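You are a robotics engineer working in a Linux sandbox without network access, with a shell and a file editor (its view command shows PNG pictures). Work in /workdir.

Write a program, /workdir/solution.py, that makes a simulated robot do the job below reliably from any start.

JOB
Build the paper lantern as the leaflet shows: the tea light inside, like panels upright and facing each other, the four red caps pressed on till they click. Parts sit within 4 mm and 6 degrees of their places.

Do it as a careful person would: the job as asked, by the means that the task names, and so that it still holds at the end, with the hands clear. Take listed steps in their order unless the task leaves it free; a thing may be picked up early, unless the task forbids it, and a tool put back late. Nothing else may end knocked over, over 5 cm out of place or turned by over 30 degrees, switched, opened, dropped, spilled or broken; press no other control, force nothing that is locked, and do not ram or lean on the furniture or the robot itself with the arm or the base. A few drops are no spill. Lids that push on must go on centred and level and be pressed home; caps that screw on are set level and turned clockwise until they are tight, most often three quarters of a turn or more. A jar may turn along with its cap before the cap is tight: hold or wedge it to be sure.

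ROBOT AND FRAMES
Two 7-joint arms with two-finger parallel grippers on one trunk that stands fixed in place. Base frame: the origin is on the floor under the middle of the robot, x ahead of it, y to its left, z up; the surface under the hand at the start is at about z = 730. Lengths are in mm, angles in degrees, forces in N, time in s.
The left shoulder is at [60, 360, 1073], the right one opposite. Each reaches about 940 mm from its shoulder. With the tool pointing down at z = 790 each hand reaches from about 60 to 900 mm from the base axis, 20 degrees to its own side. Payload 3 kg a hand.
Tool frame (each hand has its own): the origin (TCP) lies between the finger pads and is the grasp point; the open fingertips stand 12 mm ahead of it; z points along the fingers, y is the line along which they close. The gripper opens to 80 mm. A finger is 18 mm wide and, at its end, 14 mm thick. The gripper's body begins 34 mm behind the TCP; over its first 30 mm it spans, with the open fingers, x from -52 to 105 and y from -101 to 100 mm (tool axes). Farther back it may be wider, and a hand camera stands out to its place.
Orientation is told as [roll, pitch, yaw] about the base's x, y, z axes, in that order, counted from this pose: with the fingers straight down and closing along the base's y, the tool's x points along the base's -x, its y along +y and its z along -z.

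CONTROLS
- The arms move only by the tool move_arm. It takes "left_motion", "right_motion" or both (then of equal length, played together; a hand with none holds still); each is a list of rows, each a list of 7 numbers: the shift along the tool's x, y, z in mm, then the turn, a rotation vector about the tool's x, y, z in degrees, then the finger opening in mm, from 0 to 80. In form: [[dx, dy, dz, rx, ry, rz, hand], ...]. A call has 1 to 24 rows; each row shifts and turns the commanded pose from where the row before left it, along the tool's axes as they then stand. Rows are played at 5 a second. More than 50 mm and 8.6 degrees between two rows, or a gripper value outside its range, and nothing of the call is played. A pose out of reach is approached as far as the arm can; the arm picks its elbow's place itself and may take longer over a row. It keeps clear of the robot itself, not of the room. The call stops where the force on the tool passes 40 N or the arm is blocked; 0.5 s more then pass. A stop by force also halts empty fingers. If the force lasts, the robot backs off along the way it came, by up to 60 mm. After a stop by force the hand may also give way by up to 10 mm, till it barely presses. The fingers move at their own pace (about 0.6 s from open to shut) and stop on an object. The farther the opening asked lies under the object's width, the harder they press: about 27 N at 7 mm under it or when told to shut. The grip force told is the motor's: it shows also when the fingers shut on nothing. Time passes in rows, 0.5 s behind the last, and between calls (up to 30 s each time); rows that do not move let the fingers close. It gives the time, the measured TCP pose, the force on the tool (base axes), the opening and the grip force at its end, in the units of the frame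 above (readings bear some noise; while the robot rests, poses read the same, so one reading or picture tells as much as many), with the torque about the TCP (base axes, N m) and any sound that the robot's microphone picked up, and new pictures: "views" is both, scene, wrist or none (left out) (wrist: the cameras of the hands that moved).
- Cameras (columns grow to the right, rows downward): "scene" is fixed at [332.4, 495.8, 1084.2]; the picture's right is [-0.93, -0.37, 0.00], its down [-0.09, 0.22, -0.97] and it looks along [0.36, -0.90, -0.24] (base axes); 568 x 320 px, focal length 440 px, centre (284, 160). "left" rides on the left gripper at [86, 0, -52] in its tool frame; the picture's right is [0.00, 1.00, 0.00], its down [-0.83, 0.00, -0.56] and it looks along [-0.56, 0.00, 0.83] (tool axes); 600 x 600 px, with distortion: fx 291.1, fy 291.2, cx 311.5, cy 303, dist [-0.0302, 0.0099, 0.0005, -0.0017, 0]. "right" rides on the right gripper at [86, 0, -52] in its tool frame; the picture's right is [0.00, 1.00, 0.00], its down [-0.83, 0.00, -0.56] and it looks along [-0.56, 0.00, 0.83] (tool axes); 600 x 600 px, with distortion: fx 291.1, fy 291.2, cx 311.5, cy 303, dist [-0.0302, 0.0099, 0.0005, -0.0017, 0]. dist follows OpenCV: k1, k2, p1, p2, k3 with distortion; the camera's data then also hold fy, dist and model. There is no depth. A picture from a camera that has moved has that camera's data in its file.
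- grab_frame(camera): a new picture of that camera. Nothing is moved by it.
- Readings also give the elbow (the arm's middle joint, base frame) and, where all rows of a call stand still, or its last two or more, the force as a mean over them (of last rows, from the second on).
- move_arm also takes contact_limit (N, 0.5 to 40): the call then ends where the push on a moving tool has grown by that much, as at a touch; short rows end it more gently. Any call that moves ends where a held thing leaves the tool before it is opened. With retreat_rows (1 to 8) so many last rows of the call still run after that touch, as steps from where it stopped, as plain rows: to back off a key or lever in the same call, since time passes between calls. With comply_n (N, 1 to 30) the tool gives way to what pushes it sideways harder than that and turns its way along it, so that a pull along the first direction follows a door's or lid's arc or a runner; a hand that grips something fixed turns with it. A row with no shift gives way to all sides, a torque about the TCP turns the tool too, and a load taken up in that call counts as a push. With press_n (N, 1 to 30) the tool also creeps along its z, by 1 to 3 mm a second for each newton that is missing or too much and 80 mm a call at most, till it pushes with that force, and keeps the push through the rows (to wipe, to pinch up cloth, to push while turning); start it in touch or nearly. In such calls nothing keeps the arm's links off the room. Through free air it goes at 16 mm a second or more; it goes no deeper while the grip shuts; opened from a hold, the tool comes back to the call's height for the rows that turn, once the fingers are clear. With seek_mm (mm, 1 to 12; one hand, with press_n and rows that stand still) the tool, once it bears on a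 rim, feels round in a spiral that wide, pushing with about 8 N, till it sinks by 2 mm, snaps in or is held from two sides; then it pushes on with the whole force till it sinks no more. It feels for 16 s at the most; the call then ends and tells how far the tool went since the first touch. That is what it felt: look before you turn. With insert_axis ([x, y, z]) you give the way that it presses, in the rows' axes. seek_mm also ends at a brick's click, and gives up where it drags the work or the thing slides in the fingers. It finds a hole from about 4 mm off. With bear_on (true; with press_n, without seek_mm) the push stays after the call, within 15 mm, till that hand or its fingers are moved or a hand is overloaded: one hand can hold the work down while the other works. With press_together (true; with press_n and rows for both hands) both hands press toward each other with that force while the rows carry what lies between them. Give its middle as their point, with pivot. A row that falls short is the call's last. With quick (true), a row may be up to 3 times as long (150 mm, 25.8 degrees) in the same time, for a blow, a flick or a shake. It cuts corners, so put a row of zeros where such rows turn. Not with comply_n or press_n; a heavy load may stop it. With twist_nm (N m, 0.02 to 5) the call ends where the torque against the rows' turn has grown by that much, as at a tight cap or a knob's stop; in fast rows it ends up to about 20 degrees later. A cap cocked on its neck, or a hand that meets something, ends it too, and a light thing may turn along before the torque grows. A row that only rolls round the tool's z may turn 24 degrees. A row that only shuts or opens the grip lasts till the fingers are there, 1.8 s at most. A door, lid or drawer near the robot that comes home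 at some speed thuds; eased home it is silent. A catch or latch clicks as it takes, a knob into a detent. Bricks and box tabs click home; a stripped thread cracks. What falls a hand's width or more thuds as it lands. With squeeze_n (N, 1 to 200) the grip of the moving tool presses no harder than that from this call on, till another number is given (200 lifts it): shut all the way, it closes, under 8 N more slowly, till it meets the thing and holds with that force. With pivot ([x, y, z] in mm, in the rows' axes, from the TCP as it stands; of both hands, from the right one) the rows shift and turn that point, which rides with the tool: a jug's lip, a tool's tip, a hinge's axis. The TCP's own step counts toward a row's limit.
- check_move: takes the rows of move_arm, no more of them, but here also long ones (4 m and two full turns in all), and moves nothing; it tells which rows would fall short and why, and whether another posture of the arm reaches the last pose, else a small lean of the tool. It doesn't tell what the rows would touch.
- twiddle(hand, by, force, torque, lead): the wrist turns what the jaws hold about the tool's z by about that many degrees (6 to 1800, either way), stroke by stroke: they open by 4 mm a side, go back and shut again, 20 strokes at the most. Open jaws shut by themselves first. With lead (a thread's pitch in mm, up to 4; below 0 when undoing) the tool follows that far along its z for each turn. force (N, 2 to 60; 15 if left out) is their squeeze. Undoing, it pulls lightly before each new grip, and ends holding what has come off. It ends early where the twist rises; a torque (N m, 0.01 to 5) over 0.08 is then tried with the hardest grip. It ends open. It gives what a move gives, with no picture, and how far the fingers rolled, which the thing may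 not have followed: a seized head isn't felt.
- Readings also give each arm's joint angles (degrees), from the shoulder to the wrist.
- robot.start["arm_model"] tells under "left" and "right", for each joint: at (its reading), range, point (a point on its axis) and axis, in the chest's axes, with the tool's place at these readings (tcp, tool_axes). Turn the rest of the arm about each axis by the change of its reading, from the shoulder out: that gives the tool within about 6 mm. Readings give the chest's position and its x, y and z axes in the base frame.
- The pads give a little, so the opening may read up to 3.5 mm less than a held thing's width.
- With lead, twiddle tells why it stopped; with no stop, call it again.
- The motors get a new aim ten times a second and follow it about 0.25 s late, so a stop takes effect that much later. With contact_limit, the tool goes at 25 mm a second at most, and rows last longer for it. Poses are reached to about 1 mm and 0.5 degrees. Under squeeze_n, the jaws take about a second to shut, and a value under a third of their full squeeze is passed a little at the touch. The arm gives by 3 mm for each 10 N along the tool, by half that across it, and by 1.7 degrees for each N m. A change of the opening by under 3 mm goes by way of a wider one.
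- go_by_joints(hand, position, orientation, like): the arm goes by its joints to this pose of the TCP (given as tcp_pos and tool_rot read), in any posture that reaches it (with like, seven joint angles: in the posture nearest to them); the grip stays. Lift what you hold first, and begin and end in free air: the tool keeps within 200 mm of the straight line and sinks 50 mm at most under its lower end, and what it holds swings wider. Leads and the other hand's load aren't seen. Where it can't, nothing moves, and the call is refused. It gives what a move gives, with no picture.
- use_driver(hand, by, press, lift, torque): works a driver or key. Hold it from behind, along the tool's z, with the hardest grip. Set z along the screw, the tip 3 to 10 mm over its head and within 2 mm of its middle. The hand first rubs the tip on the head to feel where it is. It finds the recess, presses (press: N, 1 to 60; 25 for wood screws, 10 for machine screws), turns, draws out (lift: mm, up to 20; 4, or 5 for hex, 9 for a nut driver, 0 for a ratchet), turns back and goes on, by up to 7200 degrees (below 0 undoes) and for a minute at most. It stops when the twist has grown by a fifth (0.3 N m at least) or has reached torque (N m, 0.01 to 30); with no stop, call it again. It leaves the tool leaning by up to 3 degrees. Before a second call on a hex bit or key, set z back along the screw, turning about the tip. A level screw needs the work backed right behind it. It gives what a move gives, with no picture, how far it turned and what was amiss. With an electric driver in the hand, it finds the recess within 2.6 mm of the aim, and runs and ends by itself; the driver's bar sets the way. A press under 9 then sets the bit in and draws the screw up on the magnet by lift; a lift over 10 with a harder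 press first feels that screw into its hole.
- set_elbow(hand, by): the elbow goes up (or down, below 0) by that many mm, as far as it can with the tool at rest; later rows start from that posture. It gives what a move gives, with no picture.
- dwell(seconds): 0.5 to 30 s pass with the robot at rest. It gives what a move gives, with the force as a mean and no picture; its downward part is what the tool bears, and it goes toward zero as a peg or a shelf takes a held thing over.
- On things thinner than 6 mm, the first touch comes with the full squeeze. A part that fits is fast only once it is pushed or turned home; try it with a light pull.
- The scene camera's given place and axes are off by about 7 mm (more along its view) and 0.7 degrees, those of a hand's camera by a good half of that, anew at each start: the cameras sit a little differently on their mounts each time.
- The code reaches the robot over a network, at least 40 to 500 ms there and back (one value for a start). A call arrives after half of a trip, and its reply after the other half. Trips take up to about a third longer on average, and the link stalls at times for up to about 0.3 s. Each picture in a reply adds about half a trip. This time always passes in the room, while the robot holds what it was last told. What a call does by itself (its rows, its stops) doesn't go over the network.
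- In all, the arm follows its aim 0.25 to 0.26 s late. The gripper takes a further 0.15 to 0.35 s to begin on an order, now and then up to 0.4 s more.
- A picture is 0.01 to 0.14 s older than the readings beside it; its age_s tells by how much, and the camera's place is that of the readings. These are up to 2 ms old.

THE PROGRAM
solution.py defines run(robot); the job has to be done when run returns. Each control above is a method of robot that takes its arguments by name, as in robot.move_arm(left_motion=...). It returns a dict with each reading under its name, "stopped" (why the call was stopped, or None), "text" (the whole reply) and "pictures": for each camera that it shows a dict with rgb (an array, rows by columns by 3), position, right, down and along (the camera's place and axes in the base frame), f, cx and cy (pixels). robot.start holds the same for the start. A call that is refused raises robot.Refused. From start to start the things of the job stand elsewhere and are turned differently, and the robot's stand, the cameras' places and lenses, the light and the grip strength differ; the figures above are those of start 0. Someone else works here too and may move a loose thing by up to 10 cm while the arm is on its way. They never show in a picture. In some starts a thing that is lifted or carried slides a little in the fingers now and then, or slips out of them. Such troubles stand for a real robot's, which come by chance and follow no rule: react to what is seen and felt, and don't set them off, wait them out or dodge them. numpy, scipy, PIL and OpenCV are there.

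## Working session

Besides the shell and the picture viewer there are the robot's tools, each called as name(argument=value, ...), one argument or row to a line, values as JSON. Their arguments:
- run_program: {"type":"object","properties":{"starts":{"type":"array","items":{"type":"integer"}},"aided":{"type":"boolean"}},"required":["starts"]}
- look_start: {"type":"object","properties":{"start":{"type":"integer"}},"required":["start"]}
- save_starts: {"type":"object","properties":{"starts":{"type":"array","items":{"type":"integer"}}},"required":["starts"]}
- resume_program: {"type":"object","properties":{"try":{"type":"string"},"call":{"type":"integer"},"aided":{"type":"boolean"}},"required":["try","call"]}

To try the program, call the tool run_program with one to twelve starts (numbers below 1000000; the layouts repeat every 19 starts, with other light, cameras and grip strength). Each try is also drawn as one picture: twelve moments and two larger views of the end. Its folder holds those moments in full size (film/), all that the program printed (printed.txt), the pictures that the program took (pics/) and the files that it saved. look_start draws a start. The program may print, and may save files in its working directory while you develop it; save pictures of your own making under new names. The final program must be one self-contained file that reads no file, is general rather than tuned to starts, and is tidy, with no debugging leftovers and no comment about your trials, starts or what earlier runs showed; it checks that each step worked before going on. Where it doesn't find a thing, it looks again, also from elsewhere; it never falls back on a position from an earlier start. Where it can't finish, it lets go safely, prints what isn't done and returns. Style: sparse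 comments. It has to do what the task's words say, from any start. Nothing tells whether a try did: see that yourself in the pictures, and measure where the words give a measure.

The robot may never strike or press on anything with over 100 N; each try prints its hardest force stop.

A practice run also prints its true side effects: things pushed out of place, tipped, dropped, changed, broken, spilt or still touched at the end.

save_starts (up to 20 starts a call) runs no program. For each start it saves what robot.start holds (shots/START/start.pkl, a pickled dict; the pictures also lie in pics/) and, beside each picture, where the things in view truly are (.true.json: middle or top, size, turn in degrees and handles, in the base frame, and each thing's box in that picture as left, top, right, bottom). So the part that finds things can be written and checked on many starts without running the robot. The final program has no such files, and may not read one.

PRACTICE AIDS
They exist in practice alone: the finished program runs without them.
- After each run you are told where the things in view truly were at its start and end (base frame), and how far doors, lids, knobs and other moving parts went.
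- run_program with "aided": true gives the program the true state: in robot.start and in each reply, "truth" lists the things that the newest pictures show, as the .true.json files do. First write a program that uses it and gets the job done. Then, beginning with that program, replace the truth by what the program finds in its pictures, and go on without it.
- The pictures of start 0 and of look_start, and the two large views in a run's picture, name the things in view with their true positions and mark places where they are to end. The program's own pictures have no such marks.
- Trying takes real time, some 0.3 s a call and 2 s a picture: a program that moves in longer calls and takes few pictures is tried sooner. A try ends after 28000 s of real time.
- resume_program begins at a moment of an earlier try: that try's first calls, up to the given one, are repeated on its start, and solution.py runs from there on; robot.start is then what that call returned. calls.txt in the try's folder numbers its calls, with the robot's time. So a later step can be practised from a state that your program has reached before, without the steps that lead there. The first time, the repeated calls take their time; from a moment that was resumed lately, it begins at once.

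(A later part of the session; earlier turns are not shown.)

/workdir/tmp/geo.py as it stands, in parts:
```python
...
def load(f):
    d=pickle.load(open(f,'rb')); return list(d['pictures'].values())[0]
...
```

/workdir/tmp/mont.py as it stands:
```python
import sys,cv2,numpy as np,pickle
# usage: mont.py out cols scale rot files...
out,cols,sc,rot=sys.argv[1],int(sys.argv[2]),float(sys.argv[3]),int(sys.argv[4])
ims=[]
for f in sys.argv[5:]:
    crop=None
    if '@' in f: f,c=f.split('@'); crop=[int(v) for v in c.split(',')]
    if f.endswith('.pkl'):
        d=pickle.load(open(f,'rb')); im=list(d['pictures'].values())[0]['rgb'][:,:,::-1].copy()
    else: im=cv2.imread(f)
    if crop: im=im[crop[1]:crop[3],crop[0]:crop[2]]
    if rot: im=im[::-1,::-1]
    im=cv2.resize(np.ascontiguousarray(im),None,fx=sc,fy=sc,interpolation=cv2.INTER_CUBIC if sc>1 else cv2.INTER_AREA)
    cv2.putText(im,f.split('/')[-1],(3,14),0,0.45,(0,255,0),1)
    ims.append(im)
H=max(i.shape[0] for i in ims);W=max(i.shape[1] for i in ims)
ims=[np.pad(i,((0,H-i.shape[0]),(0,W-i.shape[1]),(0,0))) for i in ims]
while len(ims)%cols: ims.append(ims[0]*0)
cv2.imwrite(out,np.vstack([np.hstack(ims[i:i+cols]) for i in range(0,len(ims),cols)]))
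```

```bash
cd /workdir && ls runs/006_start7 | head -100 | tr '\n' ' '; echo; grep -v "check:" runs/006_start7/log.txt | cut -c1-200 | head -170
```

```text
calls.txt check_0042_surveyed.pkl check_0226_posts.pkl film film.png fit_0042_001.jpg fit_0042_002.jpg fit_0042_003.jpg fit_0042_004.jpg fit_0042_005.jpg fit_0042_006.jpg fit_0042_007.jpg fit_0042_008.jpg fit_0042_009.jpg fit_0042_010.jpg fit_0042_011.jpg fit_0042_012.jpg fit_0042_013.jpg fit_0042_014.jpg fit_0042_015.jpg fit_0042_016.jpg fit_0042_017.jpg fit_0042_018.jpg fit_0046_019.jpg fit_0048_020.jpg fit_0058_021.jpg fit_0066_022.jpg fit_0070_023.jpg fit_0072_024.jpg fit_0083_025.jpg fit_0094_026.jpg fit_0106_027.jpg fit_0110_028.jpg fit_0112_029.jpg fit_0121_030.jpg fit_0131_031.jpg fit_0139_032.jpg fit_0143_033.jpg fit_0145_034.jpg fit_0153_035.jpg fit_0164_036.jpg fit_0174_037.jpg fit_0185_038.jpg fit_0196_039.jpg fit_0200_040.jpg fit_0202_041.jpg fit_0214_042.jpg fit_0226_043.jpg fit_0230_044.jpg fit_0232_045.jpg fit_0263_046.jpg fit_0263_047.jpg fit_0275_048.jpg fit_0275_049.jpg fit_0284_050.jpg fit_0284_051.jpg fit_0294_052.jpg fit_0294_053.jpg fit_0311_054.jpg fit_0320_055.jpg fit_0322_056.jpg fit_0370_057.jpg fit_0370_058.jpg fit_0383_059.jpg fit_0383_060.jpg fit_0393_061.jpg fit_0406_062.jpg fit_0408_063.jpg log.txt pics printed.txt replies.pkl solution.py 
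5 7s base 0.98
23 28s calibrated right (0.2 -4.5 -7.2 0.2 -0.5 0.1) (705.0 -278.9 764.7 0.0 0.0 -0.1) [0.92 0.91 0.96 0.98 0.92 0.96]
40 53s calibrated left (0.9 0.7 -0.7 -0.0 0.1 0.2) (705.0 -278.9 764.7 0.0 0.0 -0.1) [0.94 0.93]
42 59s refit post (-0.2 -0.2 0.4 -0.0 -0.2 -0.2) 0.81
42 59s refit post (-0.1 -0.0 0.4 -0.1 -0.1 0.2) 0.79
42 59s refit post (-0.1 0.0 0.4 -0.0 -0.1 -0.2) 0.80
42 59s refit post (-0.1 0.1 0.4 -0.0 0.0 0.1) 0.82
42 59s refit panel (2.3 -0.0 -0.0 0.1 1.1 0.1) 0.70
42 59s refit panel (2.5 0.0 -0.1 0.1 1.1 -0.5) 0.69
42 59s refit panel (2.9 0.3 0.1 0.1 1.5 -0.7) 0.64
42 59s refit panel (3.1 0.5 0.0 -0.1 1.5 -1.4) 0.79
42 59s refit top frame (0.4 -0.3 0.3 0.2 -0.1 0.1) 0.81
42 59s search tea light (562.0 -529.9 738.7 0.0 0.0 0.0) (562.4 -526.0 739.6 -1.2 -0.1 0.6) 0.82
42 59s search cap (445.0 -157.9 729.7 0.0 0.0 0.0) (444.5 -157.9 729.4 1.1 0.7 0.2) 0.88
42 59s search cap (601.0 -220.9 738.7 0.0 0.0 0.0) (601.4 -219.8 738.7 0.3 -0.0 -0.2) 0.88
42 59s search cap (562.0 -181.9 738.7 0.0 0.0 0.0) (561.8 -182.9 738.6 -0.5 -1.2 -0.7) 0.86
42 59s search cap (514.0 -193.9 738.7 0.0 0.0 0.0) (513.7 -194.5 738.4 1.1 0.5 0.4) 0.80
42 59s print {red:18.69 blue:0.00}
42 59s print {red:0.00 blue:54.10}
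42 59s print {red:49.01 blue:0.00}
42 59s print {red:0.00 blue:57.10}
42 59s [[base (0.0 0.0 0.0 0.0 0.0 0.0)] [post (-108.0 144.8 -5.6 -0.0 -0.2 -0.2)] [post (-56.0 144.9 -5.6 -0.1 -0.1 0.2)] [post (-4.0 145.0 -5.6 -0.0 -0.1 -0.2)] [post (47.9 145.1 -5.6 -0.0 0.0 0.1)]
42 59s checkpoint surveyed
43 59s pick tea light 0.64 (562.3 -525.6 760.6 -1.2 -0.1 -14.4) 51 (705.0 -278.9 785.7 -0.0 -0.0 -0.1)
46 93s refit tea light (0.0 0.1 0.0 0.7 -0.2 -0.0) 0.88
48 94s refit tea light (-0.4 -0.0 -0.1 0.4 0.4 0.3) 0.77
53 100s at grip (-0.2 -0.1 0.5 -0.3 0.1 0.1) [0.10 0.10 1.00]
54 101s gripped 35.50 [0.00 0.70 0.30] (0.4 0.1 0.7 0.0 0.1 0.1)
58 106s hold tea light (-2.2 0.6 1.4 -0.2 -1.3 0.0) [0.46 0.57]
62 111s aligned (0.1 0.1 9.9 0.0 0.1 0.1) [0.00 -1.00 0.50]
63 114s pressed (1.0 0.0 -1.3 0.0 -0.2 0.1) [0.90 -1.10 4.70] None
66 118s refit tea light (-2.5 0.3 2.3 -0.2 0.4 -0.0) 0.96
66 118s left at tea light (-1.5 0.3 1.1 -0.2 0.2 0.1)
67 118s pick post 0.81 (597.0 -133.8 857.2 -0.0 -0.2 -0.3) 33 (756.9 -331.0 862.7 -0.0 -0.0 -0.1)
70 121s refit post (-0.3 -0.2 0.1 0.0 0.1 0.5) 0.89
72 122s refit post (0.1 -0.2 0.2 -0.0 0.1 -0.3) 0.87
78 129s at grip (0.0 0.2 -0.8 -0.1 -0.1 -0.4) [0.20 -0.30 -0.30]
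79 131s gripped 20.00 [0.50 0.60 -0.20] (0.0 0.3 -0.9 0.4 0.1 -0.4)
83 136s hold post (-3.9 0.7 1.3 -0.3 2.9 0.1) [0.54 0.56]
91 144s aligned (-0.5 -0.7 22.1 0.3 -0.1 0.0) [-0.10 -0.60 0.90]
92 147s pressed (-0.5 0.1 4.3 0.3 -0.0 0.0) [-0.50 -0.20 1.60] None
94 148s hold post (3.4 0.5 0.5 0.2 -1.5 -0.0) [0.84 0.66]
102 156s aligned (0.7 0.3 22.6 0.0 0.0 0.2) [0.00 0.60 -0.80]
103 158s pressed (-0.7 0.1 0.2 0.0 0.1 0.1) [0.40 0.90 0.30] None
106 162s refit post (0.7 -0.3 -0.6 -0.1 -0.1 -0.4) 0.90
106 162s left at post (0.1 -0.3 -0.4 -0.1 0.0 -0.3)
107 162s pick post 0.98 (649.1 -133.7 857.1 -0.1 -0.1 0.1) 33 (757.1 -227.0 862.7 -0.0 -0.0 -0.1)
110 165s refit post (-0.4 -0.3 0.0 0.1 0.1 0.1) 0.89
112 166s refit post (-0.1 0.1 0.2 -0.0 0.1 -0.2) 0.89
116 172s at grip (-0.2 -0.0 -0.0 -0.0 -0.1 0.2) [-0.20 0.40 0.30]
117 173s gripped 19.80 [-0.60 0.50 -0.50] (-0.2 -0.0 -0.0 0.1 -0.1 0.2)
121 178s hold post (4.5 0.6 -2.5 -0.3 -1.7 0.1) [0.46 0.55]
128 185s aligned (-0.1 0.0 22.0 -0.2 -0.0 0.3) [-0.30 0.30 -1.50]
129 188s pressed (-0.4 -0.3 6.0 -0.2 0.1 0.3) [-1.90 -0.30 2.50] None
131 190s hold post (-4.2 0.6 3.4 0.1 2.4 0.1) [0.85 0.64]
135 194s aligned (0.4 -0.3 21.7 0.3 0.2 0.3) [0.20 -0.40 -1.40]
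136 197s pressed (-0.1 0.0 0.6 0.4 0.4 0.3) [-1.50 0.00 0.80] None
139 200s refit post (-0.1 -0.0 -0.8 -0.4 -0.4 -0.3) 0.91
139 200s left at post (0.3 -0.4 -0.2 -0.0 -0.0 -0.1)
140 200s pick post 0.70 (701.2 -133.8 857.1 -0.0 -0.0 -0.4) 33 (652.9 -330.8 862.7 -0.0 -0.0 -0.1)
143 202s refit post (-0.1 -0.5 0.1 -0.0 0.0 0.3) 0.92
145 204s refit post (-0.4 0.6 0.1 0.0 0.1 0.0) 0.89
148 208s at grip (-0.3 -0.2 -0.2 -0.1 -0.2 0.2) [0.10 0.00 0.10]
149 210s gripped 19.70 [0.20 -0.20 0.10] (-0.3 -0.2 -0.3 -0.1 -0.2 0.2)
153 215s hold post (-5.7 0.2 5.7 -0.4 5.4 0.1) [0.57 0.54]
161 222s aligned (-0.7 -0.2 21.8 -0.2 0.2 0.3) [0.30 0.60 -1.30]
162 225s pressed (-0.1 -0.4 14.7 -0.3 0.2 0.3) [-0.60 -0.10 4.10] None
164 227s hold post (0.1 0.1 -0.0 0.0 -0.3 -0.1) [0.56 0.60]
171 233s aligned (-0.0 -0.5 22.3 0.2 -0.2 -0.1) [-0.40 0.90 -0.20]
172 236s pressed (0.7 -0.5 14.7 0.2 -0.2 -0.1) [-2.30 -0.40 6.10] None
174 238s hold post (0.1 0.1 -0.1 0.0 0.1 -0.0) [0.55 0.58]
182 245s aligned (-0.1 -0.5 22.1 0.1 -0.2 -0.1) [0.60 0.20 -0.90]
183 248s pressed (0.5 -0.5 14.6 0.0 -0.2 -0.1) [-1.70 -0.40 7.10] None
185 249s hold post (6.3 0.8 -4.0 0.5 -5.1 -0.1) [0.79 0.60]
192 256s aligned (-0.0 0.4 21.8 -0.0 -0.1 -0.0) [-0.50 -0.10 -0.30]
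193 259s pressed (0.3 -0.2 0.0 -0.0 -0.0 -0.0) [-2.00 -0.50 6.10] None
196 263s refit post (-1.0 -0.3 1.3 -0.0 -0.1 -0.4) 0.86
196 263s left at post (-0.6 -0.5 1.3 -0.1 -0.1 -0.4)
197 263s pick post 2.55 (753.2 -133.9 857.2 -0.0 0.0 89.9) 33 (653.1 -226.8 862.7 -0.0 -0.0 -0.1)
200 267s refit post (-0.0 -0.0 -0.0 0.1 -0.2 -0.5) 0.87
202 268s refit post (-0.2 -0.2 -0.1 -0.1 0.1 0.4) 0.84
209 276s at grip (-0.2 0.1 -0.1 0.3 -0.2 0.3) [0.00 0.90 -0.30]
210 278s gripped 19.80 [-0.50 0.20 0.20] (0.1 -0.1 -0.1 -0.1 -0.0 -0.0)
214 283s hold post (0.1 1.1 0.6 0.0 -0.2 -0.2) [0.56 0.80]
222 291s aligned (0.4 0.1 21.6 0.1 -0.1 -0.2) [0.20 0.00 0.10]
223 294s pressed (1.1 -0.3 -0.6 -0.0 0.0 -0.2) [-1.50 -0.10 3.50] None
226 298s refit post (-0.9 -0.0 1.2 -0.0 0.1 -0.2) 0.85
226 298s left at post (0.1 -0.4 0.6 -0.0 0.1 -0.4)
226 298s checkpoint posts
226 298s panel seat (52.2 -0.3 0.0 0.0 0.0 89.9) 103.83
227 298s pick blossom panel 4.48 (583.8 -13.7 843.7 0.1 1.1 89.9) 17 (757.1 -279.3 869.7 0.0 -0.0 89.8)
230 302s refit blossom panel (-1.3 -0.7 -0.1 -0.1 0.7 -0.1) 0.90
232 303s refit blossom panel (0.1 -0.1 -0.0 0.0 0.1 -0.1) 0.92
237 308s at grip (-0.3 -0.0 -0.4 0.1 -0.1 0.2) [-0.20 0.30 -1.00]
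238 310s gripped 3.50 [-0.40 0.00 0.40] (-0.2 -0.0 -0.4 -0.4 -0.3 0.2)
263 323s hold blossom panel (0.0 -0.1 0.4 -0.5 0.4 0.7) [0.66 0.73]
269 330s aligned (-0.1 0.0 112.4 -0.5 -0.1 0.1) [0.40 -0.20 0.00]
270 333s entered (0.3 0.2 102.0 -0.4 -0.1 0.1) [-0.60 -0.60 0.00]
271 337s slid (1.5 0.3 17.3 0.2 -0.0 0.1) [-0.30 -1.60 0.40]
272 338s pressed (1.0 0.5 10.8 0.2 -0.1 0.1) [-0.80 0.50 -0.30] None
275 342s hold blossom panel (-0.0 0.2 -0.0 0.4 0.2 0.8) [0.82 0.85]
278 347s aligned (-0.2 0.1 111.6 -0.0 0.1 -0.2) [-0.50 1.10 -0.10]
279 350s entered (-0.1 0.3 102.0 0.1 0.1 -0.2) [0.00 0.10 -0.40]
280 354s slid (0.9 -0.1 14.0 -0.0 -0.0 0.1) [-0.10 -1.30 0.70]
281 355s pressed (0.9 -0.2 10.9 0.1 0.1 0.1) [-0.10 -1.10 0.50] None
284 359s hold blossom panel (0.1 0.2 -0.1 0.0 0.3 -0.2) [0.82 0.85]
288 365s aligned (0.1 -0.1 111.6 -0.2 0.1 -0.0) [0.10 0.40 0.00]
289 368s entered (0.0 -0.1 101.8 -0.1 0.1 -0.0) [-0.30 0.10 -0.30]
290 372s slid (-0.9 -1.2 11.7 0.1 0.1 -0.1) [-1.70 -0.40 -1.30]
291 373s pressed (-0.7 -1.0 11.6 0.0 0.0 -0.1) [-1.20 0.20 0.10] None
294 377s hold blossom panel (-0.2 0.2 0.1 -0.0 0.0 -0.2) [0.85 0.87]
304 386s aligned (0.5 -0.1 112.1 -0.1 -0.4 0.2) [-0.60 -0.60 -0.20]
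305 390s entered (0.5 -0.3 102.7 -0.1 -0.4 0.2) [-0.60 0.10 0.00]
306 394s slid (-0.9 0.6 12.9 0.1 -0.1 -0.3) [-0.70 0.00 0.20]
307 395s pressed (-0.6 0.3 11.6 0.2 -0.1 -0.3) [-0.80 -0.10 -0.90] None
311 402s refit blossom panel (1.1 3.5 -0.8 -1.2 -0.3 0.0) 0.44
311 402s left at blossom panel (0.7 0.8 132.9 0.1 -0.1 0.2)
313 407s panel seat (-52.2 -0.4 0.0 0.0 0.0 89.4) 104.07
317 411s pick blossom panel 3.82 (700.7 -13.7 843.8 0.1 1.5 -90.9) 17 (580.5 -13.6 843.7 -0.0 0.0 -90.1)
320 416s refit blossom panel (-1.0 -0.9 -0.0 0.0 0.6 0.9) 0.86
322 418s refit blossom panel (-0.1 -0.2 0.1 -0.1 0.3 -0.1) 0.94
326 422s at grip (-0.0 -0.1 0.5 0.1 -0.2 0.1) [0.90 0.40 0.20]
327 424s gripped 3.50 [-0.50 -0.20 -0.10] (-0.0 -0.1 0.4 0.2 -0.2 0.1)
370 437s hold blossom panel (0.2 0.7 -0.3 -0.5 0.5 -0.5) [0.61 0.64]
379 446s aligned (0.4 0.2 14.0 -0.0 -0.3 -0.3) [0.30 -0.80 0.10]
380 449s entered (0.7 0.6 11.4 0.1 -0.3 -0.2) [-0.20 0.50 0.70]
380 449s pressed (0.7 0.6 11.4 0.1 -0.3 -0.2) [-0.20 0.50 0.70] None
383 450s hold blossom panel (0.6 0.4 -0.0 0.2 -0.3 0.4) [0.81 0.83]
387 455s aligned (0.1 0.1 14.2 -0.2 -0.2 0.2) [0.20 -0.30 0.50]
388 458s entered (0.2 -0.5 4.4 -0.2 -0.2 0.2) [0.10 0.60 0.50]
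389 459s slid (-0.6 0.7 2.7 0.0 0.1 -0.3) [-0.20 -1.10 0.70]
390 461s pressed (-0.7 0.7 0.4 0.0 0.2 -0.3) [-0.30 0.20 4.40] None
393 464s refit blossom panel (-0.0 0.4 -1.1 -0.8 1.0 -0.4) 0.89
393 464s left at blossom panel (-0.4 -0.3 -0.7 -1.0 -0.6 -0.7)
395 468s panel seat (-0.3 -52.3 0.0 -0.0 -0.0 -179.9) 104.95
396 468s cannot (641.8 -27.8 843.6 126.1 -127.4 -1.3) (690.5 -331.2 869.7 0.0 180.0 -0.0)
397 468s cannot (641.8 -27.8 843.6 -124.5 125.9 6.7) (690.5 -331.2 869.7 0.0 175.0 -0.0)
398 468s cannot (642.0 -13.8 843.6 -118.9 120.5 16.9) (704.5 -331.2 869.7 0.0 165.0 -0.0)
399 468s cannot (642.0 -13.8 843.6 126.1 -127.4 -1.3) (580.5 -13.6 843.7 -127.1 127.4 0.0)
400 468s cannot (642.0 -13.8 843.6 123.6 -124.8 4.1) (580.5 -13.6 843.7 124.6 -124.8 5.4)
401 468s cannot (642.0 -13.8 843.6 -124.5 125.9 6.7) (580.5 -13.6 843.7 -124.6 124.8 5.4)
402 468s cannot (641.8 -27.8 843.6 126.1 -127.4 -1.3) (580.5 -27.6 843.7 -127.1 127.4 0.0)
403 468s pick wave panel 12.28 (642.0 -13.8 843.6 0.1 1.1 -90.6) 17 (580.5 -13.6 843.7 -0.0 0.0 -90.1)
406 471s refit wave panel (-0.2 -1.9 0.1 -0.0 1.2 0.6) 0.92
408 473s refit wave panel (-0.3 0.7 -0.0 0.0 0.1 -0.0) 0.87
415 479s at grip (-0.0 -0.3 0.3 -0.2 0.2 -0.2) [-0.20 0.30 -0.10]
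416 481s gripped 3.50 [-0.10 -0.40 0.10] (-0.0 -0.2 0.4 0.3 0.3 -0.2)
419 486s   reply: stopped in row 13 (left hand): the force on the tool passed its limit at 44 N (the readings are from after the stop); the commanded pose is now the measured one
419 486s TROUBLE the left arm was stopped on its way: stopped in row 13 (left hand): the force on the tool passed its limit at 44 N (the readings are from after the stop); the commanded pose is now th
419 486s end; cpu 44.79
```

View /workdir/start0/pics/000_scene.png

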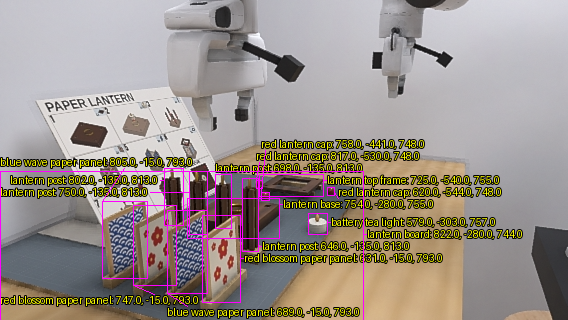

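```bash
cd /workdir/runs/006_start7 && python3 ../../tmp/mont.py ../../tmp/a.png 4 1 0 fit_0058_021.jpg fit_0083_025.jpg fit_0094_026.jpg fit_0121_030.jpg fit_0131_031.jpg fit_0153_035.jpg fit_0164_036.jpg fit_0185_038.jpg fit_0214_042.jpg fit_0263_046.jpg fit_0263_047.jpg fit_0275_048.jpg; python3 - <<'E'
import pickle
f=open('replies.pkl','rb')
R=[]
while True:
    try: R.append(pickle.load(f))
    except EOFError: break
for i in (82,83,93,94,120,121,270,271,272):
    n,kw,r=R[i]
    print(i,n,{k:(v if not k.endswith('motion') else (len(v),[round(x,1) for x in v[0]],[round(x,1) for x in v[-1]])) for k,v in kw.items()})
    print('   ',r.get('t'),r.get('right_tcp_pos'),r.get('right_tool_rot'),{c:(p['position'],p.get('age_s')) for c,p in r['pictures'].items()})
print(R[271][2]['text']); print(R[83][2]['text']); print(R[83][2].keys())
E
```

```text
82 move_arm {'right_motion': (16, [0.1, -0.3, -37.2, -0.0, -0.0, 0.0, 0.0], [0.0, 0.0, 0.0, 0.0, 0.0, 0.0, 0.0])}
    136.3 [753.8, -330.4, 894.3] [0.0, 0.1, -0.4] {}
83 grab_frame {'camera': 'right'}
    None None None {'right': (array([ 667.7, -329.1,  947. ]), 0.119)}
93 move_arm {'right_motion': (5, [-0.5, 0.1, -6.9, 0.1, 0.0, 0.0, 0.0], [0.0, 0.0, 0.0, 0.0, 0.0, 0.0, 0.0])}
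    148.2 [753.8, -331.0, 896.2] [-0.4, -2.9, 0.1] {}
94 grab_frame {'camera': 'right'}
    None None None {'right': (array([ 665.3, -330.1,  943.5]), 0.13)}
120 move_arm {'right_motion': (15, [0.0, 0.0, -35.7, -0.0, -0.0, -0.0, 0.0], [0.0, 0.0, 0.0, 0.0, 0.0, 0.0, 0.0])}
    178.5 [758.6, -230.5, 897.0] [0.1, 0.3, -0.1] {}
121 grab_frame {'camera': 'right'}
    None None None {'right': (array([ 672.4, -229.7,  949.9]), 0.139)}
270 move_arm {'right_motion': (12, [0.0, 0.0, 0.0, 0.0, 0.0, 0.0, 0.0], [0.0, 0.0, 0.0, 0.0, 0.0, 0.0, 0.0]), 'press_n': 2, 'insert_axis': [0.008726535498373933, 0.01745174190312354, 0.9998096240198642]}
    332.6 [756.2, -279.2, 972.2] [-0.9, -0.5, 90.6] {}
271 move_arm {'right_motion': (21, [0.0, 0.0, 5.0, -0.0, 0.0, 0.0, 0.0], [0.0, 0.0, 0.0, 0.0, 0.0, 0.0, 0.0]), 'contact_limit': 6}
    336.8 [757.2, -277.8, 887.5] [-0.3, -0.4, 90.6] {}
272 move_arm {'right_motion': (6, [0.0, 0.0, 0.0, 0.0, 0.0, 0.0, 0.0], [0.0, 0.0, 0.0, 0.0, 0.0, 0.0, 0.0]), 'press_n': 4, 'insert_axis': [0.0069812602979615525, 0.005235836234674429, 0.99996192328687]}
    338.4 [757.0, -278.5, 881.0] [-0.3, -0.5, 90.6] {}
t: 336.8
left_tcp_pos: [562.1, -283.6, 1035.6]
left_tool_rot: [0.0, -45.0, 0.2]
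left_wrist_force: [0.1, 0.1, 0.2]
left_wrist_torque: [0.01, 0.02, -0.04]
left_finger_gap: 80.1
left_gripper_force: 0.1
left_joint angles: [35.8, 47.3, 35.8, 69.8, -75.4, 63.7, 91.1]
left_elbow: [256.1, 157.8, 1238.0]
right_tcp_pos: [757.2, -277.8, 887.5]
right_tool_rot: [-0.3, -0.4, 90.6]
right_wrist_force: [-0.3, -1.6, 0.4]
right_wrist_torque: [-0.21, 0.08, 0.02]
right_finger_gap: 3.5
right_gripper_force: 21.9
right_joint angles: [-10.8, 40.6, 21.4, 89.8, -17.0, 52.5, -74.4]
right_elbow: [322.3, -383.4, 1267.0]
right hand out of reach, approached as far as the arm can: row 18 (row 18: the arm would meet the other arm; short by 6.0 mm and 0.0 degrees)
right joints allow a turn about the tool's z of: [0.0, -30.0]
chest position: [-0.0, -0.0, 1073.2]
chest axes: [[1.0, 0.0, 0.0], [0.0, 1.0, 0.0], [0.0, 0.0, 1.0]]
taken
dict_keys(['stopped', 'text', 'taken', 'pictures'])
```

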